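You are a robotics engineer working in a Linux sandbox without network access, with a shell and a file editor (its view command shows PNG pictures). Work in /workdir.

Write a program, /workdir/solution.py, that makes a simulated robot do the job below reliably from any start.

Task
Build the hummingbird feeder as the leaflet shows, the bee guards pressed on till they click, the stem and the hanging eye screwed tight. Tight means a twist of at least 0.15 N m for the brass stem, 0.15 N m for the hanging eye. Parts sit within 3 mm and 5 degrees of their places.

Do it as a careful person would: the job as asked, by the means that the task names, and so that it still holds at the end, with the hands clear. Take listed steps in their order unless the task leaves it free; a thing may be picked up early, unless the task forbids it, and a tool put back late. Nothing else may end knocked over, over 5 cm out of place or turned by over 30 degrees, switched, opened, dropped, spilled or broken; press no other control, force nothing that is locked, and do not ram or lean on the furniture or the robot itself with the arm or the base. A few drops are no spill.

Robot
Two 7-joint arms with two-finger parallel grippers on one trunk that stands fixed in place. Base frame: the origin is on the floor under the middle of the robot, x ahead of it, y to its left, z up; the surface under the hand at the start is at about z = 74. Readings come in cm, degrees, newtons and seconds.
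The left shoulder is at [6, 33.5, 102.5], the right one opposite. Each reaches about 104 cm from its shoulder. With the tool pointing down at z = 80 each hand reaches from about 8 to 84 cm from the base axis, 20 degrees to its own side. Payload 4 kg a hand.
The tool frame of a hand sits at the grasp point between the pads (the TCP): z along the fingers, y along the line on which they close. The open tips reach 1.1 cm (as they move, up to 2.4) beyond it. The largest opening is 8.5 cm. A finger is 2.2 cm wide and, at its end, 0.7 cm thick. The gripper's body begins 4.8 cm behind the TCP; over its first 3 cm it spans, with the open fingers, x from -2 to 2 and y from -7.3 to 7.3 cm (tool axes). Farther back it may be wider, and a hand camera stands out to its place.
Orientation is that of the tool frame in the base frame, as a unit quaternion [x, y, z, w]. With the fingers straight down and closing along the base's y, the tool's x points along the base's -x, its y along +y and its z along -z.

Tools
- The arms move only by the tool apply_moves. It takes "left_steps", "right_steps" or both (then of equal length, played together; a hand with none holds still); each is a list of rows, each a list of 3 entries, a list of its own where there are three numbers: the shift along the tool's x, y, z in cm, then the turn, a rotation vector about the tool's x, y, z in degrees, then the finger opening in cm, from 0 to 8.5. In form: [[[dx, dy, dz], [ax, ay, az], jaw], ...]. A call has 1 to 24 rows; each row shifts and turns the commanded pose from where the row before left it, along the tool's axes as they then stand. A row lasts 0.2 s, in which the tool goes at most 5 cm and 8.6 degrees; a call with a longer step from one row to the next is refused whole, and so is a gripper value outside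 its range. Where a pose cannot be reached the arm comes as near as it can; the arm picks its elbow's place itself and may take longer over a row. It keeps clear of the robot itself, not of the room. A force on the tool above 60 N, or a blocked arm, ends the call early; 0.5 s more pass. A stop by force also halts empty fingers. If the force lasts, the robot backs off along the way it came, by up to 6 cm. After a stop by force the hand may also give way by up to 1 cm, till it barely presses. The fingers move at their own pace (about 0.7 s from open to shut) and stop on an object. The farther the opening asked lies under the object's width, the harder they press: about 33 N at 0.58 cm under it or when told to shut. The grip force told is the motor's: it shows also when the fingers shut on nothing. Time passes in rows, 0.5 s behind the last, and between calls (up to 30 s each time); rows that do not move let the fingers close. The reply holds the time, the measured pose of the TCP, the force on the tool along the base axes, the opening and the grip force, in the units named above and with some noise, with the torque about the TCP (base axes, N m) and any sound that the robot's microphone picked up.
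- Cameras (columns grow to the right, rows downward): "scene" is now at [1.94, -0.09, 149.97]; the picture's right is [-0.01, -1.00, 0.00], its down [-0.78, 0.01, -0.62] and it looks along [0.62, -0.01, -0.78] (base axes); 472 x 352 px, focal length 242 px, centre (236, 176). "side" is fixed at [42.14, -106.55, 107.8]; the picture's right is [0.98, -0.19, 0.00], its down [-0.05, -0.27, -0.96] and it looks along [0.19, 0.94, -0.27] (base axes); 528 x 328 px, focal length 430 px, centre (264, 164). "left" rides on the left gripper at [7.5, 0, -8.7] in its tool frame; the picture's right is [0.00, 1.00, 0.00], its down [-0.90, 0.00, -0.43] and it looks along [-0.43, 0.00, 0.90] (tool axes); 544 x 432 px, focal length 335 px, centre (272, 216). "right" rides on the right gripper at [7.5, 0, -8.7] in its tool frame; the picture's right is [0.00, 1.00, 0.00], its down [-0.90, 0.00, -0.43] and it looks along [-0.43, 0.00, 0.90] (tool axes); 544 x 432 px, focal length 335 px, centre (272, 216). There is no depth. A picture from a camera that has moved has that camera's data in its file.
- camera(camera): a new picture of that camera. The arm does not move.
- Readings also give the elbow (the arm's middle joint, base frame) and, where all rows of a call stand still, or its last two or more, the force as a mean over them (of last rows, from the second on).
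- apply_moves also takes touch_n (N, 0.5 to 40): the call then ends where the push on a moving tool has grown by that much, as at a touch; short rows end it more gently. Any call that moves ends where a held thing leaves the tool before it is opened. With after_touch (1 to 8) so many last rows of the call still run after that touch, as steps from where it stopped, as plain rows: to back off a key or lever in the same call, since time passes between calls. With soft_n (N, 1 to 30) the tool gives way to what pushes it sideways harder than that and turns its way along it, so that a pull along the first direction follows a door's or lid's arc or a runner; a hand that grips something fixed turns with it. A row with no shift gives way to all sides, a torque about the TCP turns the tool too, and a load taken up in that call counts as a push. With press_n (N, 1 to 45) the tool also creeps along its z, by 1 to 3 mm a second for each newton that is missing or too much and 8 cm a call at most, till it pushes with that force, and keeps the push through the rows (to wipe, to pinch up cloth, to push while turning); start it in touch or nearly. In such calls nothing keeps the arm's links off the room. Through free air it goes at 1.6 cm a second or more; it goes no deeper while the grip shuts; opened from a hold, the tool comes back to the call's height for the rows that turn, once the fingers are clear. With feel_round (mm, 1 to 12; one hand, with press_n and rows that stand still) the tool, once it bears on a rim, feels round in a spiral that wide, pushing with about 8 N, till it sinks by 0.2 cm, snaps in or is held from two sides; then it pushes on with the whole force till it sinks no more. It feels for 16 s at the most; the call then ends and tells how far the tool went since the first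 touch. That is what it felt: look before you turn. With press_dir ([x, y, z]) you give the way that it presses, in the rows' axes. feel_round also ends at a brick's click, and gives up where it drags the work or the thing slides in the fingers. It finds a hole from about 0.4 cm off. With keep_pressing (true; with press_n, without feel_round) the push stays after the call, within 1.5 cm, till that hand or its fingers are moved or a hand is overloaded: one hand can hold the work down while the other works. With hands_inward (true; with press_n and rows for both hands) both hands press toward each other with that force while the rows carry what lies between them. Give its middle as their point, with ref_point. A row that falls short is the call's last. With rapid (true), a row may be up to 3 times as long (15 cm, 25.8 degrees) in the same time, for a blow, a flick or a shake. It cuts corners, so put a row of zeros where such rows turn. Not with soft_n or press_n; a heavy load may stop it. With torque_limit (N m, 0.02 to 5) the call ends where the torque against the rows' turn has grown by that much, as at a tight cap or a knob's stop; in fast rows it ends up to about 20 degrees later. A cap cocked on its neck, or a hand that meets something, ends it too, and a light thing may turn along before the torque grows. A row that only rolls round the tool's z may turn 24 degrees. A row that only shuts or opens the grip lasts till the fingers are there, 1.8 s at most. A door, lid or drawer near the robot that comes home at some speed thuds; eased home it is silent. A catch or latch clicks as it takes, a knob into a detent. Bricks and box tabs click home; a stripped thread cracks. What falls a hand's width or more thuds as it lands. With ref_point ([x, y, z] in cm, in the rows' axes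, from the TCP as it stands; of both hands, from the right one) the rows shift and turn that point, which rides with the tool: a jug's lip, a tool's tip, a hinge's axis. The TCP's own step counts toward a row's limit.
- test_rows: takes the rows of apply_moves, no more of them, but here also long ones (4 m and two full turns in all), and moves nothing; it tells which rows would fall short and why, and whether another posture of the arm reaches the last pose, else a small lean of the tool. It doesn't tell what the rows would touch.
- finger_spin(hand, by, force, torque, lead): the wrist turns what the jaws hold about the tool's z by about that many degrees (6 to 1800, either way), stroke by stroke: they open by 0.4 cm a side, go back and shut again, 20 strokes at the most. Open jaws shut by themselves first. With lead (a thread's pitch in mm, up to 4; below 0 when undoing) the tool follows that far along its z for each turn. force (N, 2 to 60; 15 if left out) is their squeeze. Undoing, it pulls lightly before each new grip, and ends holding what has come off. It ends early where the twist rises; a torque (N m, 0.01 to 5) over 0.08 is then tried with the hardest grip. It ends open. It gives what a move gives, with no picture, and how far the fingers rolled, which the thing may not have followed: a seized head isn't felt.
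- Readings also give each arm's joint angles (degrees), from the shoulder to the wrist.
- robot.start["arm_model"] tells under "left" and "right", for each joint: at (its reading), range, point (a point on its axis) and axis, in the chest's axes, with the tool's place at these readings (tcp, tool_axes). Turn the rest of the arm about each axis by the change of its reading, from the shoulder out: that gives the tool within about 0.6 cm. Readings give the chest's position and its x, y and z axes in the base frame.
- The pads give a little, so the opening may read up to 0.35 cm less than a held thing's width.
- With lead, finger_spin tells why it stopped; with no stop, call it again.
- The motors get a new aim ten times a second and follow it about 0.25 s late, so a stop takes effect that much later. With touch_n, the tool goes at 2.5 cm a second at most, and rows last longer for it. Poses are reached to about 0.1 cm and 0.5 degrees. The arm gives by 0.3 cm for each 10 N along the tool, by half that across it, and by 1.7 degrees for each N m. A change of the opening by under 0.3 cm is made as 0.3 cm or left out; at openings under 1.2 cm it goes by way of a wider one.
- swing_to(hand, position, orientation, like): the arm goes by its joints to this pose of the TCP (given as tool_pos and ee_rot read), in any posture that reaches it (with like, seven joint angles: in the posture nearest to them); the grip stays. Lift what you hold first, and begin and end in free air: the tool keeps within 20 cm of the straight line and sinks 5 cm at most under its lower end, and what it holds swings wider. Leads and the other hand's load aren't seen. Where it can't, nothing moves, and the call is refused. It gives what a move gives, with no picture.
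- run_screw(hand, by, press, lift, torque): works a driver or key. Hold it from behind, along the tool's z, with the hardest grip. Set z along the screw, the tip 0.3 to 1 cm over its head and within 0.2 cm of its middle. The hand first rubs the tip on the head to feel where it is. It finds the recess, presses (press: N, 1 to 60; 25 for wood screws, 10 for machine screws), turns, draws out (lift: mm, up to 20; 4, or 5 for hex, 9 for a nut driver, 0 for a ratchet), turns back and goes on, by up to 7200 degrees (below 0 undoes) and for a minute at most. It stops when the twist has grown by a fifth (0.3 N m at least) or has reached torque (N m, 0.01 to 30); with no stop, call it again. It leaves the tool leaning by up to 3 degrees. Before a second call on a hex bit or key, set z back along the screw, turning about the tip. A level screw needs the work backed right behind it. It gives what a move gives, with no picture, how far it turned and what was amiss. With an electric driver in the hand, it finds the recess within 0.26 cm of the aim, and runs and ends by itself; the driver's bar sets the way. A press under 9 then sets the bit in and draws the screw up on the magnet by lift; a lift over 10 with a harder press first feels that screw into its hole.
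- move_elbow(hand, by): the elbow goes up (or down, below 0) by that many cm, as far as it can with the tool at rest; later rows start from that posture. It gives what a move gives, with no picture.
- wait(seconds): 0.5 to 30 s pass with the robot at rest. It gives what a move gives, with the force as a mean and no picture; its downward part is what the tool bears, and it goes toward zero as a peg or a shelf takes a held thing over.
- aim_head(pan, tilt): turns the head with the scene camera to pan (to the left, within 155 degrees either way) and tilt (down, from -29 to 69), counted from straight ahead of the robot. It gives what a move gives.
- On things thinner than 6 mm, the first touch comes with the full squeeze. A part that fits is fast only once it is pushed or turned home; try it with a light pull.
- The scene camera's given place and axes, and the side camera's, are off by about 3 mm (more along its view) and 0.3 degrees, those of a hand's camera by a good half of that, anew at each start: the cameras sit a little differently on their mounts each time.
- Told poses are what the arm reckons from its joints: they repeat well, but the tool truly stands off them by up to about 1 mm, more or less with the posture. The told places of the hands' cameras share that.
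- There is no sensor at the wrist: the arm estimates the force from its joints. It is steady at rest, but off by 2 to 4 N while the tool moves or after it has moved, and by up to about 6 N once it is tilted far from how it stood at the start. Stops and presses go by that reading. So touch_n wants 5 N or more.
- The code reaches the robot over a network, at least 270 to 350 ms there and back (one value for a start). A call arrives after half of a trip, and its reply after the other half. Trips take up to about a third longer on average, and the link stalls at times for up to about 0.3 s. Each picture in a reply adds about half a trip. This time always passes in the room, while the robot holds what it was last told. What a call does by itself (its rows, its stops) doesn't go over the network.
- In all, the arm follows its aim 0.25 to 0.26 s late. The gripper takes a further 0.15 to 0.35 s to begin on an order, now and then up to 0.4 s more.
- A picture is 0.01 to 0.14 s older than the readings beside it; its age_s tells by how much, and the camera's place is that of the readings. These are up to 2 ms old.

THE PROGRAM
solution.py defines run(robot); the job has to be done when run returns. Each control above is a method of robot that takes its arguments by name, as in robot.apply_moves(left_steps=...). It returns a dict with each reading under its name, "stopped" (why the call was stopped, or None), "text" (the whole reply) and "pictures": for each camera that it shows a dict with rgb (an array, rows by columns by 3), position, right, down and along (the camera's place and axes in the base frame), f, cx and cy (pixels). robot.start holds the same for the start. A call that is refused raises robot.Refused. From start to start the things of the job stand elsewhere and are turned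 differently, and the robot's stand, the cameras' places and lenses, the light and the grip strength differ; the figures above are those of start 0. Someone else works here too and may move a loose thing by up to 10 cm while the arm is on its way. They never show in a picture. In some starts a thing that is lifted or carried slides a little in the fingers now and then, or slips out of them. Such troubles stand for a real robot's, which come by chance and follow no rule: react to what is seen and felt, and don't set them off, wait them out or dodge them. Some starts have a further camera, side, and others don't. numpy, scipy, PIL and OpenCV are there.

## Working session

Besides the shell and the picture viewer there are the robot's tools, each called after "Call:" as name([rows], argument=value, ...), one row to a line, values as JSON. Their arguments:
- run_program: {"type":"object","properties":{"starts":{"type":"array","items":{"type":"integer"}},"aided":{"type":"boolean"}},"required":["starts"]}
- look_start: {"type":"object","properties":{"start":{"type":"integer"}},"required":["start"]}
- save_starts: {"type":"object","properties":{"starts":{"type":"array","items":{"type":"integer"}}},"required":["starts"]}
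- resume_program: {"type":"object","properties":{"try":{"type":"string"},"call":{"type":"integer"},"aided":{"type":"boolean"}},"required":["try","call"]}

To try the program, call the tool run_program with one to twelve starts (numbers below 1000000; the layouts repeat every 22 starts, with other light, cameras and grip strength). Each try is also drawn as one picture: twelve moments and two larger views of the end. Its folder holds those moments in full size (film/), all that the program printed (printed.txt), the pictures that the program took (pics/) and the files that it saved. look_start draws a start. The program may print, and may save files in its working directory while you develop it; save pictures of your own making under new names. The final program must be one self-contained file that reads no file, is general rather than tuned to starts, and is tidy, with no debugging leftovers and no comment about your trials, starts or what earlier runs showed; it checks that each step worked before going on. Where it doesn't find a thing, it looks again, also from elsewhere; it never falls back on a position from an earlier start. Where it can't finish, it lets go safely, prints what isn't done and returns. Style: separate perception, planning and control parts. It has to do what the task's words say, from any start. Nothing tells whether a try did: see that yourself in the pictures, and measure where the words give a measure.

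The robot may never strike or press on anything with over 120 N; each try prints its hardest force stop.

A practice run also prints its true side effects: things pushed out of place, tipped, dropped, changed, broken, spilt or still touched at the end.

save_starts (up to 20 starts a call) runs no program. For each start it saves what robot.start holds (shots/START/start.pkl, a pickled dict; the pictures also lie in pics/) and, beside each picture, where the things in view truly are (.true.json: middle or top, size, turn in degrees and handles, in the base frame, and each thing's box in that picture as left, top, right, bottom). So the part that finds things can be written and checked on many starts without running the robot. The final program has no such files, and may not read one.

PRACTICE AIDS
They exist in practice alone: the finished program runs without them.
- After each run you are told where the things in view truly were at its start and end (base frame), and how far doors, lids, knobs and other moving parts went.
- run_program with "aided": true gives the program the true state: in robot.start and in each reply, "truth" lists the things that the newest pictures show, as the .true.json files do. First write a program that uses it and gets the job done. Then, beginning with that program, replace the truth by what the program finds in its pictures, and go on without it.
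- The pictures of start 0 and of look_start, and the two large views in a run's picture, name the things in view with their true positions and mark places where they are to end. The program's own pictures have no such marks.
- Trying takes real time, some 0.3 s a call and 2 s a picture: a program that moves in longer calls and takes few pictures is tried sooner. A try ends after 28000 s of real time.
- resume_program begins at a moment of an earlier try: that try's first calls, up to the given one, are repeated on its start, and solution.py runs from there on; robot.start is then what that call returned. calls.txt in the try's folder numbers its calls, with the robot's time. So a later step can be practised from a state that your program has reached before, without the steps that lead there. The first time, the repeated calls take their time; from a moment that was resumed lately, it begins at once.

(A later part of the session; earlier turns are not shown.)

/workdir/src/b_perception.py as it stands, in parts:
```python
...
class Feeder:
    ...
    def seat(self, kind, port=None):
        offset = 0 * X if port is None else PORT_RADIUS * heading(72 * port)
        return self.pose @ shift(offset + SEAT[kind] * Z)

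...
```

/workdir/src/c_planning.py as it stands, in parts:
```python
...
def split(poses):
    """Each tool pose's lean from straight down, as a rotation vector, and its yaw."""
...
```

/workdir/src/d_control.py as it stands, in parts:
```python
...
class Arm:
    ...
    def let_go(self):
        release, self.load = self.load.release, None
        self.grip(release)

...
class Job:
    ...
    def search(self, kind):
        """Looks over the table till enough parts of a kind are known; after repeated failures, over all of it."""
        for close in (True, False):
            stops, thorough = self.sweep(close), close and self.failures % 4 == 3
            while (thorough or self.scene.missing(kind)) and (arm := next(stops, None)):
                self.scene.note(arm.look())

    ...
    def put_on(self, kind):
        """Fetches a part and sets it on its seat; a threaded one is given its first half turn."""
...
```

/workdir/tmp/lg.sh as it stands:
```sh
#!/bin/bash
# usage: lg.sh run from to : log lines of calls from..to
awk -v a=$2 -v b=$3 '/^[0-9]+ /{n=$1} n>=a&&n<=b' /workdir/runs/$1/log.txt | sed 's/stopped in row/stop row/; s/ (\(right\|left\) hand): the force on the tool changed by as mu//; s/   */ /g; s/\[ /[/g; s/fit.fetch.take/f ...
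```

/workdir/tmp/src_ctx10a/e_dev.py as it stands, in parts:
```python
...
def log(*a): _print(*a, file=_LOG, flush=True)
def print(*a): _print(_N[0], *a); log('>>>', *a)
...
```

```bash
cd /workdir; python3 tmp/sv.py 040_start121 81 82 83 84 88 90; bash tmp/lg.sh 040_start121 354 585 160 | grep -E "find_stray|plan_grasp|plan_push|>>>|push" | head -70
```

```text
 find_stray (0.6) guard [51.02 -5.37 78.63] t85 q0.83 bottom 77.75
 plan_grasp (7.0) guard None
>>> Trouble: the bee guard can't be got at.
 plan_push (0.6) left [48.32 -14.49 77.2 ] y75 l0 [1.04 3.86 0. ]
363 recover.push_feeder.use.park.travel.move 862s r 15 [48.01 -46.13 98. ] y-90 l0.2 w 8.52 F [-1 2 0] M -0.15 q [-47 28 -44 92 20 69 89] 
364 recover.push_feeder.travel.move 868s l 24 [48.37 -14.42 81.16] y75 l0.3 w 8.52 F [1 0 1] M -0.11 q [38 60 -27 57 25 68 43] 
365 recover.push_feeder.feel 872s l 16 [48.35 -14.45 77.1 ] y75 l0.2 w 8.52 F [0 -1 1] M 0.16 q [37 63 -27 59 27 64 42] 
366 recover.push_feeder.feel 878s l 22 [49.8 -9.39 77.17] y75 l0.2 w 8.52 F [-2 -1 -2] M -0.13 q [32 60 -28 67 28 60 44] 
367 recover.push_feeder.move 880s l 6 [49.4 -10.38 83.27] y75 l0.0 w 8.52 F [0 0 -3] M -0.17 q [32 56 -29 64 26 67 44] 
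368 recover.push_feeder.find_feeder.look_over.travel.move 883s l 10 [52.52 -0.73 99.96] y90 l0.4 w 8.52 F [2 -2 1] M -0.06 q [23 42 -28 59 18 83 43] 
369 recover.push_feeder.find_feeder.look_over.look shot 94
 find_stray (0.6) guard [51.94 -1.67 78.61] t99 q0.86 bottom 77.75
 plan_grasp (6.4) guard None
>>> Trouble: the bee guard can't be got at.
 plan_push (0.5) left [64.39 0.64 77.2 ] y180 l0 [-4. 0. 0.]
386 recover.push_feeder.travel.move 938s l 24 [64.47 0.63 81.33] y-180 l0.3 w 8.52 F [0 -2 0] M -0.22 q [25 62 -12 47 12 72 -34] 
387 recover.push_feeder.feel 942s l 16 [64.47 0.64 77.13] y-180 l0.2 w 8.52 F [1 -1 2] M -0.08 q [25 65 -12 48 12 67 -34] 
388 recover.push_feeder.feel 947s l 22 [59.2 0.7 77.22] y180 l0.3 w 8.52 F [3 0 -1] M -0.07 q [26 59 -12 64 12 59 -38] 
389 recover.push_feeder.move 950s l 6 [60.07 0.58 83.13] y180 l0.2 w 8.52 F [0 0 -2] M -0.21 q [26 55 -12 59 11 67 -37] 
390 recover.push_feeder.find_feeder.look_over.travel.move 952s l 10 [50.23 0.76 100.06] y180 l0.1 w 8.52 F [1 0 0] M -0.15 q [28 36 -15 66 9 79 -42] 
391 recover.push_feeder.find_feeder.look_over.look shot 101
 find_stray (0.5) guard [48.24 -1.48 78.62] t99 q0.89 bottom 77.75
 plan_grasp (5.9) guard None
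>>> Trouble: the bee guard can't be got at.
 plan_push (0.5) left [37.37 -2.27 77.2 ] y15 l0 [3.86 1.04 0. ]
408 recover.push_feeder.travel.move 1006s l 10 [37.37 -2.26 81.21] y15 l0.3 w 8.52 F [1 1 1] M -0.12 q [19 50 -50 98 46 55 78] 
409 recover.push_feeder.feel 1010s l 16 [37.43 -2.26 77.22] y15 l0.3 w 8.52 F [2 -1 0] M -0.06 q [20 53 -47 100 50 50 75] 
410 recover.push_feeder.feel 1015s l 22 [42.6 -0.85 77.21] y15 l0.3 w 8.52 F [-1 -1 0] M -0.09 q [16 56 -47 94 49 53 83] 
411 recover.push_feeder.move 1017s l 6 [41.45 -1.15 83.2 ] y15 l0.2 w 8.52 F [0 0 -2] M -0.01 q [15 50 -51 93 44 59 85] 
412 recover.push_feeder.find_feeder.look_over.travel.move 1020s l 10 [51.47 1.09 100.03] y30 l0.4 w 8.52 F [0 0 -2] M -0.15 q [12 45 -53 63 34 87 93] 
413 recover.push_feeder.find_feeder.look_over.look shot 108
 find_stray (0.5) guard [52.02 -0.26 78.64] t103 q0.68 bottom 77.75
 plan_grasp (5.8) guard None
>>> Trouble: the bee guard can't be got at.
 plan_push (0.5) left [64.16 5.08 77.2 ] y-165 l0 [-3.86 -1.04 0. ]
430 recover.push_feeder.travel.move 1075s l 24 [64.05 5.06 84.37] y-167 l0.3 w 8.52 F [0 -1 2] M -0.04 q [19 58 -16 53 14 72 -46] 
431 recover.push_feeder.travel.move 1077s l 2 [64.2 5.12 81.28] y-165 l0.3 w 8.52 F [-1 -1 0] M -0.15 q [20 59 -15 55 14 68 -48] 
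432 recover.push_feeder.feel 1081s l 16 [64.16 5.12 77.23] y-165 l0.3 w 8.52 F [1 -1 0] M -0.04 q [19 62 -16 56 16 63 -49] 
433 recover.push_feeder.feel 1086s l 22 [59.14 3.78 77.24] y-165 l0.2 w 8.52 F [3 0 1] M 0.01 q [21 57 -16 68 16 57 -54] 
434 recover.push_feeder.move 1088s l 6 [59.95 3.99 83.23] y-165 l0.1 w 8.52 F [2 -1 -2] M -0.06 q [21 53 -16 64 14 64 -52] 
435 recover.push_feeder.find_feeder.look_over.travel.move 1091s l 10 [50.52 0.95 99.98] y-180 l0.2 w 8.52 F [0 1 -1] M -0.12 q [24 37 -22 66 14 80 -45] 
436 recover.push_feeder.find_feeder.look_over.look shot 115
 find_stray (0.6) guard [48.6 -1.25 78.65] t83 q0.77 bottom 77.75
 plan_grasp (7.4) guard None
>>> Trouble: the bee guard can't be got at.
 plan_push (0.6) left [37.62 -1.99 77.2 ] y15 l0 [3.86 1.04 0. ]
453 recover.push_feeder.travel.move 1146s l 10 [37.58 -1.98 81.22] y15 l0.3 w 8.52 F [1 -1 0] M -0.08 q [15 54 -57 98 52 59 74] 
454 recover.push_feeder.feel 1150s l 16 [37.65 -1.93 77.18] y15 l0.5 w 8.52 F [1 -1 -1] M -0.1 q [17 57 -54 99 56 55 72] 
455 recover.push_feeder.feel 1156s l 22 [42.78 -0.58 77.27] y15 l0.4 w 8.52 F [-1 -2 1] M -0.07 q [12 59 -54 94 56 58 79] 
456 recover.push_feeder.move 1158s l 6 [41.79 -0.91 83.28] y15 l0.2 w 8.52 F [1 -2 -2] M -0.21 q [11 54 -58 93 50 63 81] 
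457 recover.push_feeder.find_feeder.look_over.travel.move 1161s l 10 [51.54 1.31 99.94] y30 l0.3 w 8.52 F [-1 0 -2] M -0.03 q [10 48 -60 63 40 89 90] 
458 recover.push_feeder.find_feeder.look_over.look shot 122
 find_stray (0.6) guard [52.21 -0.06 78.67] t112 q0.66 bottom 77.75
 plan_grasp (4.8) guard None
>>> Trouble: the bee guard can't be got at.
 plan_push (0.5) left [63.15 8.22 77.2 ] y-150 l0 [-3.46 -2. 0. ]
476 recover.push_feeder.travel.move 1216s l 24 [62.33 7.67 88.17] y-164 l0.3 w 8.52 F [-2 0 1] M -0.07 q [13 53 -26 59 21 73 -52] 
477 recover.push_feeder.travel.move 1219s l 8 [63.18 8.21 81.12] y-150 l0.1 w 8.52 F [0 -1 0] M 0.0 q [14 57 -21 62 19 64 -65] 
478 recover.push_feeder.feel 1223s l 16 [63.18 8.14 77.1 ] y-150 l0.1 w 8.52 F [0 -1 2] M 0.01 q [14 60 -21 64 21 60 -66] 
479 recover.push_feeder.feel 1228s l 22 [58.64 5.54 77.13] y-150 l0.1 w 8.52 F [3 0 -1] M -0.08 q [18 56 -20 72 20 55 -71] 
480 recover.push_feeder.move 1230s l 6 [59.41 6.06 83.19] y-150 l0.2 w 8.52 F [0 -1 -1] M -0.22 q [16 52 -22 68 20 63 -70] 
481 recover.push_feeder.find_feeder.look_over.travel.move 1233s l 10 [50.82 1. 100.01] y-150 l0.2 w 8.52 F [0 0 -1] M -0.02 q [23 37 -24 65 14 80 -75] 
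482 recover.push_feeder.find_feeder.look_over.look shot 129
 find_stray (0.6) guard [49.2 -1.75 78.64] t104 q0.73 bottom 77.75
 plan_grasp (6.4) guard None
>>> Trouble: the bee guard can't be got at.
 plan_push (0.5) left [38.26 -2.57 77.2 ] y15 l0 [3.86 1.04 0. ]
499 recover.push_feeder.travel.move 1288s l 10 [38.28 -2.48 81.12] y15 l0.2 w 8.52 F [1 0 1] M -0.1 q [13 59 -65 96 58 65 70] 
500 recover.push_feeder.feel 1292s l 16 [38.28 -2.46 77.12] y15 l0.2 w 8.52 F [0 1 1] M 0.05 q [14 62 -62 98 63 62 68] 
501 recover.push_feeder.feel 1297s l 22 [43.42 -1.1 77.17] y15 l0.2 w 8.52 F [-1 -2 0] M -0.1 q [10 64 -62 92 62 64 76] 
```

View /workdir/tmp/m.png

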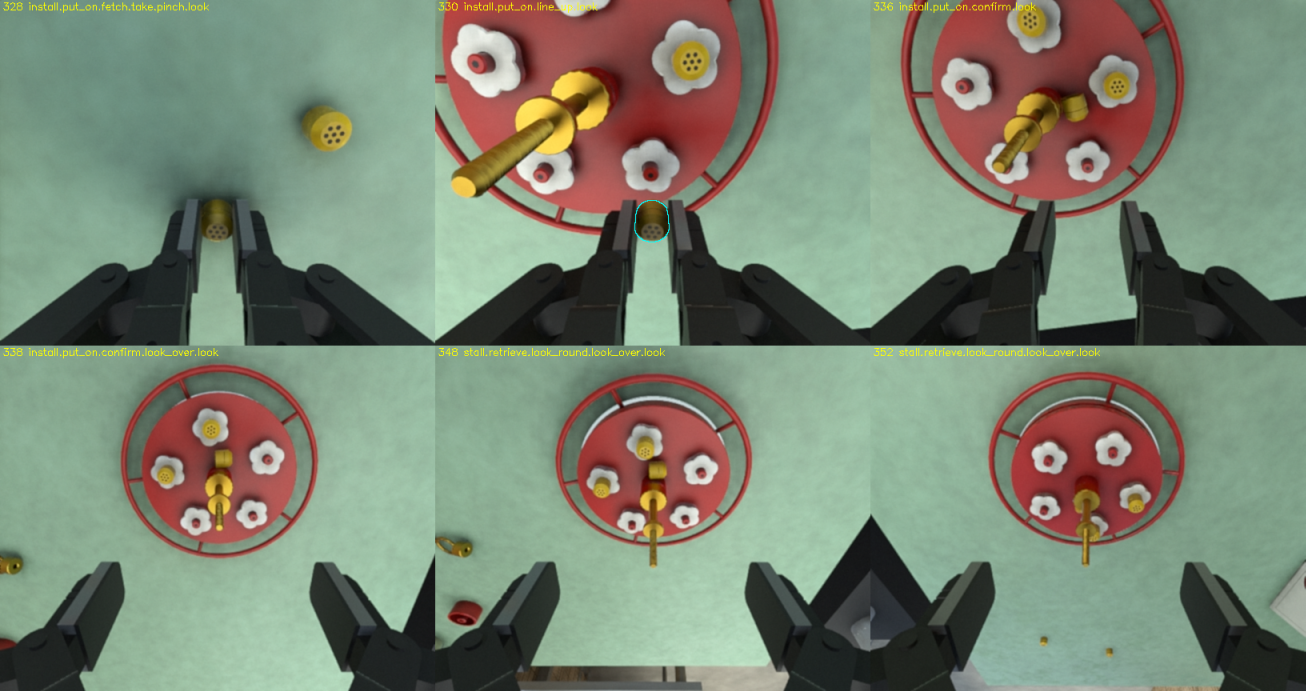

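```bash
cd /workdir; cat src/e_dev.py; sed -n 330,337p runs/040_start121/calls.txt | cut -c1-700; ls runs | sed 's/_.*//' | sort | uniq -c | tail -15
```

```text
# ---- development only
import pickle, sys, time, traceback
np.set_printoptions(suppress=True, precision=2, linewidth=200)
_LOG = open("log.txt", "w"); _SHOTS = []; _N = [0]; _JOB = []
_KIND = {'nectar dish':'dish','perch ring':'ring','feeder cover':'cover','flower':'flower','bee guard':'guard','ant moat':'moat','brass stem':'stem','hanging eye':'eye'}
_print = print
def log(*a): _print(*a, file=_LOG, flush=True)
def print(*a): _print(_N[0], *a); log('>>>', *a)
def _stack():
    f = sys._getframe(2); names = []
    while f:
        n = f.f_code.co_name
        if n not in ('call', 'play', 'wrapped', 'attempt', 'build', 'run', '<module>', 'picture', '<listcomp>', '_call') and 'self' in f.f_locals and isinstance(f.f_locals['self'], (Job, Arm)): names.append(n)
        f = f.f_back
    return '.'.join(names[::-1])
_call0 = Link.call
def _call(self, name, **k):
    _N[0] += 1
    try: r = _call0(self, name, **k)
    except Trouble as t: log(_N[0], _stack(), name, 'REFUSED', t); _N[0] -= 1; raise
    R = self.readings
    if name == 'camera':
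        h = k['camera']; arm = _JOB[0].arms.get(h)
        pic = dict(r['pictures'][h]); pic['rgb'] = cv2.imencode('.png', pic['rgb'])[1]
        _SHOTS.append(dict(n=_N[0], tag=_stack(), cam=h, pic=pic, truth=r.get('truth'), tool=arm.pose, width=arm.width, table=arm.table, mount=arm.mount_error,
                           load=arm.load and (arm.load.kind, arm.load.pose), feeder=_JOB[0].feeder and (_JOB[0].feeder.pose.copy(), dict(_JOB[0].feeder.fitted), list(_JOB[0].feeder.ports))))
        log(_N[0], _stack(), 'shot', len(_SHOTS) - 1)
    else:
        h = k.get('hand') or ('left' if 'left_steps' in k else 'right' if 'right_steps' in k else _JOB[0].arm.hand)
        arm = _JOB[0].arms[h]; lean, yaw = split(arm.pose[None])
        extra = ' | '.join(l[:70] for l in r['text'].split('\n') if l and not l.startswith(('left_', 'right_', 'chest', 'head pan', 'time')) and 'joints allow' not in l)
        log(_N[0], _stack(), f"{R['time']:.0f}s", h[0], len(k.get(h + '_steps', ())), place_of(arm.pose), f'y{yaw[0]:.0f} l{np.degrees(np.linalg.norm(lean)):.1f}', 'w', arm.width, 'F', np.round(arm.reading('wrist_force')).astype(int), 'M', arm.reading('moment')[2], 'q', np.round(arm.joints).astype(int), extra)
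    return r
Link.call = _call
def _truth(kind, p):
    T = [t for t in (_JOB[0].link.readings.get('truth') or []) if _KIND.get(t['name']) == kind]
    if not T: return ''
    t = min(T, key=lambda t: gap(t['centre'], p)); return f"true {t['centre']} yaw {t['yaw']} tilt {t['tilt']} err {(np.asarray(p) - t['centre'])[:2]}"
def _trace(owner, name, show):
    f = globals()[name] if owner is None else getattr(owner, name)
    def wrapped(*a, **k):
        t = time.process_time(); r = f(*a, **k); text = show(r, *a)
        if text is not None: log('     ', name, f'({time.process_time() - t:.1f})', text)
        return r
    if owner is None: globals()[name] = wrapped
    else: setattr(owner, name, wrapped)
def _p(part): return f'{part.kind} {part.middle} t{tilt_of(part.pose):.0f} q{part.quality:.2f} {_truth(part.kind, part.middle)}'
def _t(pose):
    if pose is None: return 'None'
    lean, yaw = split(pose[None]); return f'{place_of(pose)} y{yaw[0]:.0f} l{np.degrees(np.linalg.norm(lean)):.0f}'
_trace(Job, 'sight', lambda r, *a: _p(r))
_trace(Job, 'first_look', lambda r, j: f'{[a.mount_error for a in j.arms.values()]} foreign {len(j.scene.foreign)}\n' + '\n'.join('         ' + _p(p) for p in j.scene.loose))
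_trace(None, "plan_grasp", lambda r, arms, part, *s: f'{part.kind} ' + (f'{r.hand} {r.purpose} {r.cost:.1f} {_t(r.pose)}' if r else 'None'))
_trace(None, 'plan_site', lambda r, *a: f'{r[0]} {[p.kind for p in r[1]]}')
_trace(None, 'plan_seating', lambda r, *a: f'{_t(r[0])} port {r[1]}' if r else 'None')
for _n in ('plan_put_down', 'plan_hold', 'plan_nut_grip'): _trace(None, _n, lambda r, *a: _t(r))
_trace(None, 'measure_held', lambda r, v, part: 'None' if r is None else f'shift {place_of(r) - place_of(part.pose)} ' + _p(Part(part.kind, r)))
_trace(Feeder, 'follow', lambda r, f, v: f"{r} {f.place[:2]} spin {azimuth(f.pose[:3, 0]):.1f} {_truth('dish', f.place)}")
_trace(Feeder, 'centre_on_brass', lambda r, f, *a: None if r else 'no')
_trace(Feeder, 'find_ports', lambda r, f, v: f"{r} spin {azimuth(f.pose[:3, 0]):.1f} {_truth('cover', f.place)}")
_trace(Feeder, 'port_place', lambda r, f, v, port: f"{r} off {r - f.seat('cover', port)[:3, 3] - PORT_TOP * Z}")
_trace(Feeder, 'shows', lambda r, f, v, kind, port: f"{kind} {r} {_truth(kind, place_of(f.seat(kind, port)))}")
def run(robot):
    job = Job(robot); _JOB.append(job); t = time.time()
    try: job.build()
    except Exception: log(traceback.format_exc()); _print(traceback.format_exc()[-700:])
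    finally:
        pickle.dump(_SHOTS, open('shots.pkl', 'wb')); _print(f"{_N[0]} calls, {job.link.readings['time']:.0f} s robot, {time.time() - t:.0f} s real")
_trace(None, 'find_stray', lambda r, *a: 'None' if r is None else _p(r) + f' bottom {r.bottom:.2f}')
_trace(None, 'plan_push', lambda r, *a: 'None' if r is None else f'{r[0]} {_t(r[1])} {r[2]}')
330 780.0 s camera
331 781.6 s apply_moves
332 782.6 s apply_moves
333 785.5 s apply_moves
334 787.5 s apply_moves
335 789.4 s apply_moves
336 789.7 s camera
337 794.1 s apply_moves
      8 026
      8 027
     12 028
     10 029
      6 030
      1 031
      1 032
      1 033
     12 034
      1 035
      1 036
      1 037
      1 038
      1 039
     12 040
```

```bash
cd /workdir; sed -n 292,314p src/c_planning.py; cat > tmp/ins_stats.py <<'E'
import re,glob,sys,numpy as np
rows=[]
for f in sorted(glob.glob('runs/0[234]*/log.txt')):
    L=open(f).read().split('\n')
    kind=None;seat=None;port=None
    for i,l in enumerate(L):
        m=re.match(r' measure_held \(.*?\) shift \[.*?\] (\w+)',l)
        if m: kind=m.group(1)
        m=re.match(r' plan_seating \(.*?\) \[(.*?)\]',l)
        if m: seat=np.array(m.group(1).split(),float)
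        m=re.match(r'(\d+) \S*insert\.feel (\d+)s . (\d+) \[(.*?)\] y(\S+) l(\S+) w (\S+) F \[(.*?)\](.*)',l)
        if m and kind==sys.argv[1]:
            p=np.array(m.group(4).split(),float)
            q=re.search(r'\[(.*?)\] y\S+ l\S+ w (\S+)',L[i-1])
            if not q: continue
            p0=np.array(q.group(1).split(),float)
            nxt=L[i+1].split(' ')[1] if len(L[i+1].split(' '))>1 else ''
            ok=[x for x in L[i+1:i+12] if 'shows' in x]
            rows.append((p[2]-seat[2],np.hypot(*(p-p0)[:2]),float(m.group(7))-float(q.group(2)),m.group(8),f.split('/')[1],m.group(1),nxt,ok[0].split()[-1] if ok else '', 'stop' in m.group(9)))
rows.sort()
print(len(rows))
z=np.array([r[0] for r in rows]);d=np.array([r[1] for r in rows])
print('z pct',np.percentile(z,[1,5,25,50,75,95,99]).round(2),'drift',np.percentile(d,[25,50,75,95,99]).round(2))
for r in rows[-22:]: print('%.2f drift %.2f dw %.2f'%r[:3],*r[3:])
E
python3 tmp/ins_stats.py guard
```

```text
def plan_look(arm, scene, place, height, yaw, slant):
    """A pose from which the camera sees a place from above with about this lean, at the given yaw or an easy one."""
    poses, costs = [], []
    for angle, lean in itertools.product(range(0, 360, 30), (0, 15, -15, 30, 45)):
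        back = np.tan(np.radians(15 + lean)) * (height + 8) * heading(angle)
        eye = np.array([*place[:2], TABLE + height - CAMERA[2]]) - back
        poses.append(shift(eye) @ tool_pose(angle, lean) @ shift(-CAMERA))
        costs.append(abs(lean - slant) / 5 + (0 if yaw is None else abs(wrap(angle - yaw)) / 20))
    obstacles = scene.obstacles()
    index, _ = cheapest(costs + strain(arm, poses),
                        lambda i: 20 * max(0, 1.5 - clearance(poses[i], gripper_boxes(OPEN), obstacles)))
    return None if index is None else poses[index]


def nearly_same(pose, other):
    return gap(place_of(pose), place_of(other)) < 2.5 and np.sum(pose[:3, :3] * other[:3, :3]) > 2.8


def plan_grasp(arms, part, scene, hemmed_in=False, obstacles=None):
    """The best way for any of these arms to take a part; None if there is none."""
    ways = ways_to_rescue(part) if hemmed_in else ways_to_take(part)
    if obstacles is None:
0Traceback (most recent call last):
  File "/workdir/tmp/ins_stats.py", line 23, in <module>
    print('z pct',np.percentile(z,[1,5,25,50,75,95,99]).round(2),'drift',np.percentile(d,[25,50,75,95,99]).round(2))
                  ~~~~~~~~~~~~~^^^^^^^^^^^^^^^^^^^^^^^^
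    return _quantile_unchecked(
        a, q, axis, out, overwrite_input, method, keepdims, weights)
    return _ureduce(a,
                    func=_quantile_ureduce_func,
    ...<5 lines>...
                    overwrite_input=overwrite_input,
                    method=method)
    r = func(a, **kwargs)
    result = _quantile(arr,
                       quantiles=q,
    ...<2 lines>...
                       out=out,
                       weights=wgt)
    slices_having_nans = np.isnan(arr[-1, ...])
                                  ~~~^^^^^^^^^
IndexError: index -1 is out of bounds for axis 0 with size 0
```

```bash
cd /workdir; sed -i "s/r' measure_held/r' +measure_held/; s/r' plan_seating/r' +plan_seating/; s/L=open(f).read().split('\\\\n')/L=[re.sub(' +',' ',x) for x in open(f).read().split('\\\\n')]/" tmp/ins_stats.py; python3 tmp/ins_stats.py guard; python3 tmp/ins_stats.py flower
```

```text
236
z pct [0.04 0.12 0.16 0.54 0.66 0.81 0.85] drift [0.04 0.05 0.07 0.12 0.15]
0.78 drift 0.04 dw 0.00 0 0 2 026_start1 288 fit.insert.move -0.17] True
0.78 drift 0.05 dw 0.00  1 0 -1 028_start33 303 install.put_on.insert.feel_round 0.07] True
0.78 drift 0.09 dw 0.00 -2 0 1 026_start0 347 fit.insert.move  True
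0.79 drift 0.06 dw 0.00 1 1 2 026_start5 345 fit.insert.move  True
0.80 drift 0.02 dw 0.00 -1 1 2 028_start34 272 install.put_on.insert.feel_round 0.17] True
0.80 drift 0.04 dw 0.00 0 0 1 026_start5 342 fit.insert.move  True
0.80 drift 0.08 dw 0.00 1 1 1 026_start5 336 fit.insert.move  True
0.80 drift 0.06 dw 0.00 -2 -2 2 022_start0 393 fit.insert.move  True
0.81 drift 0.02 dw 0.00  0 -1 1 028_start30 308 install.put_on.insert.feel_round -0.11] True
0.81 drift 0.04 dw 0.00 -1 -2 1 023_start11 247 fit.insert.move -0.13] True
0.81 drift 0.05 dw 0.00 1 0 1 026_start5 370 fit.insert.move -0.05] True
0.82 drift 0.10 dw 0.00 -2 -3 11 028_start33 361 install.put_on.insert.feel_round 0.15] False
0.83 drift 0.07 dw 0.00 -4 -2 10 026_start0 283 fit.insert.move 0.05] False
0.84 drift 0.04 dw 0.00 -1 0 1 026_start0 314 fit.insert.move 0.08] True
0.84 drift 0.05 dw 0.00 -1 -1 0 026_start0 311 fit.insert.move  True
0.84 drift 0.07 dw 0.00 -1 -1 1 026_start0 262 fit.insert.move 0.19] True
0.85 drift 0.04 dw 0.00  0 -2 1 026_start0 256 fit.insert.move  True
0.85 drift 0.05 dw 0.00 -2 -1 2 026_start0 338 fit.insert.move  True
0.85 drift 0.06 dw 0.00 -2 -2 0 035_start57 257 _build.install.put_on.insert.feel_round 0.02] True
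0.85 drift 0.04 dw 0.00 1 1 1 028_start30 289 install.put_on.insert.feel_round -0.22] True
0.86 drift 0.02 dw 0.00  0 -2 0 026_start0 344 fit.insert.move  True
0.90 drift 0.04 dw 0.00  0 -2 2 040_start112 338 install.put_on.insert.feel_round True True
226
z pct [-0.06 -0.02  0.01  0.03  1.29  2.02  2.04] drift [0.03 0.06 0.08 0.11 0.14]
1.99 drift 0.09 dw 0.00 0 0 0 028_start21 427 install.put_on.insert.feel_round  True
1.99 drift 0.01 dw 0.00 -2 1 -1 026_start6 265 fit.insert.move -0.01] True
2.00 drift 0.03 dw 0.00 0 0 0 028_start21 361 install.put_on.insert.feel_round  True
2.00 drift 0.07 dw 0.00 0 1 0 028_start21 423 install.put_on.insert.feel_round  True
2.00 drift 0.07 dw 0.00 0 0 1 028_start21 214 install.put_on.insert.feel_round 0.62] True
2.00 drift 0.08 dw 0.00  0 -1 2 022_start0 260 fit.insert.move -0.02] True
2.00 drift 0.08 dw 0.00 0 0 0 028_start21 231 install.put_on.insert.feel_round -0.12] True
2.00 drift 0.15 dw 0.00 -1 1 0 028_start21 287 install.put_on.insert.feel_round  True
2.01 drift 0.09 dw 0.00 -1 0 1 028_start21 335 install.put_on.insert.feel_round  True
2.01 drift 0.09 dw 0.00  1 -1 2 022_start0 343 fit.insert.move 0.19] True
2.02 drift 0.08 dw 0.00 0 1 1 028_start21 339 install.put_on.insert.feel_round  True
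2.02 drift 0.08 dw 0.00 0 0 1 028_start21 313 install.put_on.insert.feel_round  True
2.02 drift 0.01 dw 0.00 0 0 1 028_start33 266 install.put_on.insert.feel_round 0.01] True
2.02 drift 0.06 dw 0.00 -1 0 0 028_start21 367 install.put_on.insert.feel_round  True
2.02 drift 0.07 dw 0.00 0 0 1 028_start21 387 install.put_on.insert.feel_round  True
2.02 drift 0.08 dw 0.00 -1 -2 1 022_start0 257 fit.insert.move -0.02] True
2.03 drift 0.09 dw 0.00 0 1 1 028_start21 449 install.put_on.insert.feel_round  True
2.03 drift 0.05 dw 0.00 0 1 0 028_start21 283 install.put_on.insert.feel_round  True
2.03 drift 0.11 dw 0.00 0 0 0 028_start21 391 install.put_on.insert.feel_round  True
2.04 drift 0.04 dw 0.00 0 0 0 028_start21 309 install.put_on.insert.feel_round  True
2.07 drift 0.17 dw 0.00  0 1 -1 026_start6 199 fit.insert.move  True
2.07 drift 0.03 dw 0.00 -2 -1 3 026_start0 164 fit.insert.move 0.19] True
```

```bash
cd /workdir; cat > tmp/ins2.py <<'E'
import re,glob,sys,numpy as np
rows=[]
for f in sorted(glob.glob('runs/0[234]*/log.txt')):
    if f.split('/')[1]<'028': continue
    L=[re.sub(' +',' ',x) for x in open(f).read().split('\n')]
    kind=None;seat=None;seq=[]
    for i,l in enumerate(L):
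        m=re.match(r' measure_held \(.*?\) shift \[.*?\] (\w+)',l)
        if m: kind=m.group(1)
        m=re.match(r' plan_seating \(.*?\) \[(.*?)\]',l)
        if m: seat=np.array(m.group(1).split(),float); seq=[]
        m=re.match(r'(\d+) \S*(insert\.\S+|put_on.let_go.grip) (\d+)s . (\d+) \[(.*?)\] y(\S+) l(\S+) w (\S+) F \[(.*?)\](.*)',l)
        if m and kind==sys.argv[1]:
            p=np.array(m.group(5).split(),float)
            seq.append((m.group(2),p,float(m.group(8)),m.group(9),m.group(10)))
            if 'let_go' in m.group(2):
                ok=[x for x in L[i+1:i+22] if ' shows (' in x]
                k=[j for j,s in enumerate(seq) if s[0]=='insert.feel']
                if not k: continue
                j=k[0]
                t=' '.join('%s:%.2f(d%.2f F%s%s)'%(s[0].split('.')[1][:6],s[1][2]-seat[2],np.hypot(*(s[1]-seq[j-1][1])[:2]),s[3].split()[-1],'S' if 'stop' in s[4] else '') for s in seq[j:] if s[0] in('insert.feel','insert.feel_round'))
                rows.append((seq[j][1][2]-seat[2],t,f.split('/')[1],m.group(1),''.join(x.split('guard ')[-1].split('flower ')[-1][0] for x in ok[:3])))
rows.sort()
z=np.array([r[0] for r in rows]); print(np.histogram(z,np.arange(-.1,1.01,.05))[0])
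for r in rows:
    if r[0]>float(sys.argv[2]): print(*r[1:])
E
python3 tmp/ins2.py guard 0.24
```

```text
[ 0  0  3  0 19 30  9  0  0  0  0  1  1 10 22 23  3  2  3  1  1  0]
feel:0.24(d0.02 F6) 039_start68 180 T
feel:0.50(d0.20 F7) 040_start121 334 FFF
feel:0.54(d0.10 F0S) feel_r:0.10(d0.07 F7) 040_start113 314 T
feel:0.56(d0.04 F0S) feel_r:0.10(d0.05 F7) 028_start36 336 T
feel:0.57(d0.03 F1S) feel_r:0.12(d0.10 F8) 028_start36 269 T
feel:0.57(d0.04 F1S) feel_r:0.11(d0.17 F8) 028_start36 250 T
feel:0.58(d0.04 F0S) feel_r:0.08(d0.14 F7) 028_start34 342 T
feel:0.58(d0.09 F1S) feel_r:0.13(d0.15 F7) 028_start34 255 T
feel:0.58(d0.10 F1S) feel_r:0.16(d0.09 F2S) 040_start118 304 T
feel:0.59(d0.06 F0S) feel_r:0.14(d0.09 F9) 040_start110 249 T
feel:0.59(d0.07 F8) feel_r:0.11(d0.24 F8) 040_start120 267 T
feel:0.60(d0.06 F1S) feel_r:0.12(d0.21 F8) 028_start38 261 T
feel:0.60(d0.10 F0S) feel_r:0.14(d0.17 F9) 040_start112 281 T
feel:0.61(d0.01 F1S) feel_r:0.15(d0.09 F12) 040_start119 283 T
feel:0.61(d0.10 F1S) feel_r:0.16(d0.12 F6) 028_start31 449 T
feel:0.61(d0.11 F7) feel_r:0.03(d0.11 F-1S) 028_start40 363 T
feel:0.62(d0.01 F0S) feel_r:0.13(d0.31 F5) 040_start115 292 T
feel:0.62(d0.01 F8) feel_r:0.16(d0.28 F7) 040_start115 313 T
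feel:0.62(d0.09 F0S) feel_r:0.14(d0.06 F9) 040_start117 294 T
feel:0.62(d0.01 F0S) feel_r:0.14(d0.35 F3S) 040_start121 314 T
feel:0.62(d0.01 F12) feel_r:0.14(d0.09 F3S) 028_start32 259 T
feel:0.62(d0.03 F0S) feel_r:0.21(d0.07 F4S) 028_start34 324 T
feel:0.62(d0.06 F2S) feel_r:0.02(d0.07 F1S) 040_start113 240 T
feel:0.62(d0.07 F2S) feel_r:0.13(d0.19 F9) 028_start38 308 T
feel:0.63(d0.02 F3S) feel_r:0.02(d0.23 F3S) 040_start114 334 T
feel:0.63(d0.08 F2S) feel_r:0.15(d0.10 F1S) 040_start118 251 T
feel:0.63(d0.13 F-1S) feel_r:0.20(d0.16 F8) 038_start60 159 T
feel:0.63(d0.02 F0S) feel_r:0.14(d0.04 F0S) 040_start117 258 T
feel:0.63(d0.03 F2S) feel_r:0.12(d0.13 F2S) 040_start114 297 T
feel:0.63(d0.04 F8) feel_r:0.13(d0.32 F9) 028_start40 325 T
feel:0.63(d0.07 F9) feel_r:-0.01(d0.37 F0S) 028_start40 289 T
feel:0.64(d0.04 F12) feel_r:0.16(d0.31 F5) 028_start33 283 T
feel:0.64(d0.06 F1S) feel_r:0.02(d0.18 F2S) 040_start114 372 T
feel:0.64(d0.10 F-1S) feel_r:0.18(d0.09 F6) 035_start57 238 T
feel:0.65(d0.11 F1S) feel_r:0.13(d0.15 F3S) 028_start32 278 T
feel:0.65(d0.01 F1S) feel_r:0.13(d0.07 F3S) 040_start118 287 T
feel:0.65(d0.05 F-1S) feel_r:0.14(d0.09 F1S) 040_start116 319 T
feel:0.65(d0.07 F1S) feel_r:0.05(d0.22 F0S) 028_start40 306 T
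feel:0.66(d0.01 F12) feel_r:0.15(d0.19 F2S) 040_start116 240 T
feel:0.66(d0.03 F2S) feel_r:0.13(d0.06 F3S) 028_start36 288 T
feel:0.66(d0.03 F9) feel_r:0.06(d0.04 F0S) 040_start117 371 T
feel:0.66(d0.04 F-1S) feel_r:0.13(d0.14 F0S) 040_start118 268 T
feel:0.66(d0.04 F0S) feel_r:0.12(d0.03 F1S) 040_start112 321 T
feel:0.66(d0.08 F9) feel_r:0.11(d0.20 F0S) 040_start115 333 T
feel:0.66(d0.11 F-2S) feel_r:0.24(d0.09 F9) 038_start60 225 T
feel:0.67(d0.03 F3S) feel_r:0.14(d0.16 F3S) 040_start114 316 T
feel:0.67(d0.02 F0S) feel_r:0.19(d0.14 F1S) 040_start117 276 T
feel:0.67(d0.04 F6) feel_r:0.12(d0.22 F2S) 028_start40 345 T
feel:0.67(d0.07 F-1S) feel_r:0.21(d0.08 F0S) 035_start57 193 T
feel:0.67(d0.10 F2S) feel_r:0.16(d0.06 F3S) 040_start116 260 T
feel:0.67(d0.12 F1S) feel_r:0.18(d0.07 F2S) 028_start30 272 T
feel:0.68(d0.03 F0S) feel_r:0.14(d0.17 F0S) 040_start112 301 T
feel:0.68(d0.04 F2S) feel_r:0.16(d0.06 F1S) 040_start116 278 T
feel:0.68(d0.06 F2S) feel_r:0.16(d0.11 F1S) 028_start33 322 T
feel:0.68(d0.08 F0S) feel_r:0.03(d0.12 F0S) 040_start118 324 T
feel:0.69(d0.04 F0S) feel_r:0.19(d0.03 F1S) 028_start33 343 T
feel:0.69(d0.11 F10) feel_r:0.20(d0.12 F1S) 038_start60 197 T
feel:0.69(d0.07 F0S) feel_r:0.19(d0.14 F2S) 040_start121 293 T
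feel:0.70(d0.08 F0S) feel_r:0.22(d0.04 F-1S) 038_start60 180 T
feel:0.70(d0.14 F0S) feel_r:0.15(d0.12 F3S) 028_start34 294 T
feel:0.72(d0.06 F1S) feel_r:0.15(d0.11 F1S) 040_start116 299 T
feel:0.78(d0.05 F-1S) feel_r:0.19(d0.05 F1S) 028_start33 305 T
feel:0.80(d0.02 F2S) feel_r:0.15(d0.38 F1S) 028_start34 274 T
feel:0.81(d0.02 F1S) feel_r:0.21(d0.15 F1S) 028_start30 310 T
feel:0.82(d0.10 F11) feel_r:0.15(d0.35 F4S) 028_start33 363 T
feel:0.85(d0.06 F0S) feel_r:0.20(d0.57 F0S) 035_start57 259 T
feel:0.85(d0.04 F1S) feel_r:0.20(d0.40 F1S) 028_start30 291 T
feel:0.90(d0.04 F2S) feel_r:0.24(d0.57 F1S) 040_start112 340 T
```

```bash
cd /workdir; for k in flower moat ring cover; do echo $k; python3 tmp/ins2.py $k 0.14 | head -20; done; cat > tmp/ins3.py <<'E'
import re,glob,sys,numpy as np
for want in ('stem','eye'):
  out=[]
  for f in sorted(glob.glob('runs/0[234]*/log.txt')):
    if f.split('/')[1]<'028': continue
    L=[re.sub(' +',' ',x) for x in open(f).read().split('\n')]
    kind=None;seat=None;t=''
    for i,l in enumerate(L):
        m=re.match(r' measure_held \(.*?\) shift \[.*?\] (\w+)',l)
        if m: kind=m.group(1)
        m=re.match(r' plan_seating \(.*?\) \[(.*?)\]',l)
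        if m: seat=np.array(m.group(1).split(),float)
        m=re.match(r'(\d+) \S*insert\.(feel\S*) (\d+)s . (\d+) \[(.*?)\] y(\S+) l(\S+) w (\S+) F \[(.*?)\](.*)',l)
        if m and kind==want:
            t+=' %s%.2f'%('r' if 'round' in m.group(2) else '',float(m.group(5).split()[2])-seat[2])
        elif t and 'insert' not in l:
            out.append(t+(' !'+f.split('/')[1] if '>>>' in l else '')); t=''
  print(want,' |'.join(sorted(out)))
E
python3 tmp/ins3.py
```

```text
flower
[ 3 11 72 18  2  0  0  0  0  0  0  0  0  0  0  0  0  0  0  0  0  0]
feel:1.65(d0.09 F-2S) feel_r:-0.01(d0.14 F8) 028_start40 272 T
feel:1.75(d0.04 F1S) feel_r:-0.02(d0.03 F7) 028_start33 234 T
feel:1.76(d0.02 F3S) feel_r:0.02(d0.06 F8) 040_start118 165 T
feel:1.76(d0.04 F-2S) feel_r:-0.01(d0.07 F8) 040_start118 196 T
feel:1.76(d0.02 F-1S) feel_r:-0.02(d0.09 F6) 040_start115 185 T
feel:1.77(d0.04 F0S) feel_r:0.00(d0.00 F7) 040_start117 243 T
feel:1.79(d0.08 F0S) feel_r:0.03(d0.11 F0S) 028_start40 215 T
feel:1.79(d0.01 F4S) feel_r:0.03(d0.03 F8) 040_start111 204 T
feel:1.80(d0.04 F0S) feel_r:0.00(d0.10 F-1S) 028_start40 255 T
feel:1.81(d0.01 F1S) feel_r:0.02(d0.05 F6) 028_start33 251 T
feel:1.81(d0.05 F0S) feel_r:0.06(d0.09 F7) 028_start30 194 T
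feel:1.83(d0.04 F1S) feel_r:0.00(d0.11 F1S) 040_start118 180 T
feel:1.84(d0.06 F-1S) feel_r:0.03(d0.04 F0S) 028_start40 200 T
feel:1.85(d0.11 F1S) feel_r:0.04(d0.09 F2S) 028_start33 219 T
feel:1.87(d0.04 F-1S) feel_r:0.02(d0.06 F0S) 028_start40 184 T
feel:1.89(d0.03 F-1S) feel_r:0.01(d0.02 F1S) 028_start21 179 FT
feel:1.93(d0.06 F0S) feel_r:0.07(d0.06 F0S) 028_start30 212 T
feel:1.95(d0.03 F2S) feel_r:0.02(d0.05 F1S) 040_start121 248 T
feel:1.99(d0.06 F1S) feel_r:-0.03(d0.41 F2S) 028_start21 196 FFT
moat
[12  6  1  0  0  0  0  0  0  0  0  0  0  0  0  0  0  0  0  0  0  0]
feel:3.44(d0.07 F-1S) feel_r:-0.10(d0.04 F7) 040_start117 390  
feel:3.47(d0.18 F-2S) feel_r:-0.10(d0.05 F7) 040_start110 338  
feel:3.56(d0.04 F2S) feel_r:-0.05(d0.12 F2S) 035_start57 297  
feel:3.58(d0.02 F-1S) feel_r:-0.07(d0.03 F-1S) 040_start112 358  
feel:3.59(d0.02 F2S) feel_r:-0.04(d0.14 F0S) 028_start37 342  
feel:3.62(d0.09 F4S) feel_r:-0.05(d0.06 F3S) 040_start115 351  
ring
[12  8  1  0  0  0  0  0  0  0  0  0  0  0  0  0  0  0  0  0  0  0]
cover
[ 1  9 15  0  0  0  0  0  0  0  0  0  0  0  0  0  0  0  0  0  0  0]
stem  0.38 | 0.38 | 0.39 | 0.39 | 0.39 | 0.39 | 0.39 | 0.39 | 0.39 | 0.40 | 0.40 | 0.40 | 0.40 | 0.40 | 0.41 | 0.41 | 0.41 | 0.41 | 0.41 | 0.41 | 0.41 | 0.41 | 0.41 | 0.41 | 0.41 | 0.42 | 0.42 | 0.43 | 0.43 | 0.43 | 0.43 | 0.44 | 0.44 | 0.44 | 0.44 | 0.44 | 0.44 | 0.44 | 0.44 | 0.45 | 0.46 | 0.46 | 0.47 | 0.47 | 0.78 | 0.84 r0.78
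eye  0.33 | 0.34 | 0.34 | 0.34 | 0.35 | 0.35 | 0.36 | 0.36 | 0.36 | 0.36 | 0.37 | 0.37 | 0.37 | 0.37 | 0.38 | 0.38 | 0.38 | 0.39 | 0.39 | 0.39 | 0.39 | 0.40 | 0.40 | 0.40 | 0.40 | 0.41 | 0.57 | 0.67 | 0.77 r0.40 | 0.78 r0.39 | 0.78 r0.40 | 0.80 r0.38 | 0.80 r0.41 | 0.81 r0.39 | 0.83 r0.37 | 0.86 r0.39 | 0.88 r0.40 | 0.94 r0.30 | 0.98 r0.37 | 0.99 r0.99 1.00 r0.99 !040_start120 | 1.05 r0.43
```

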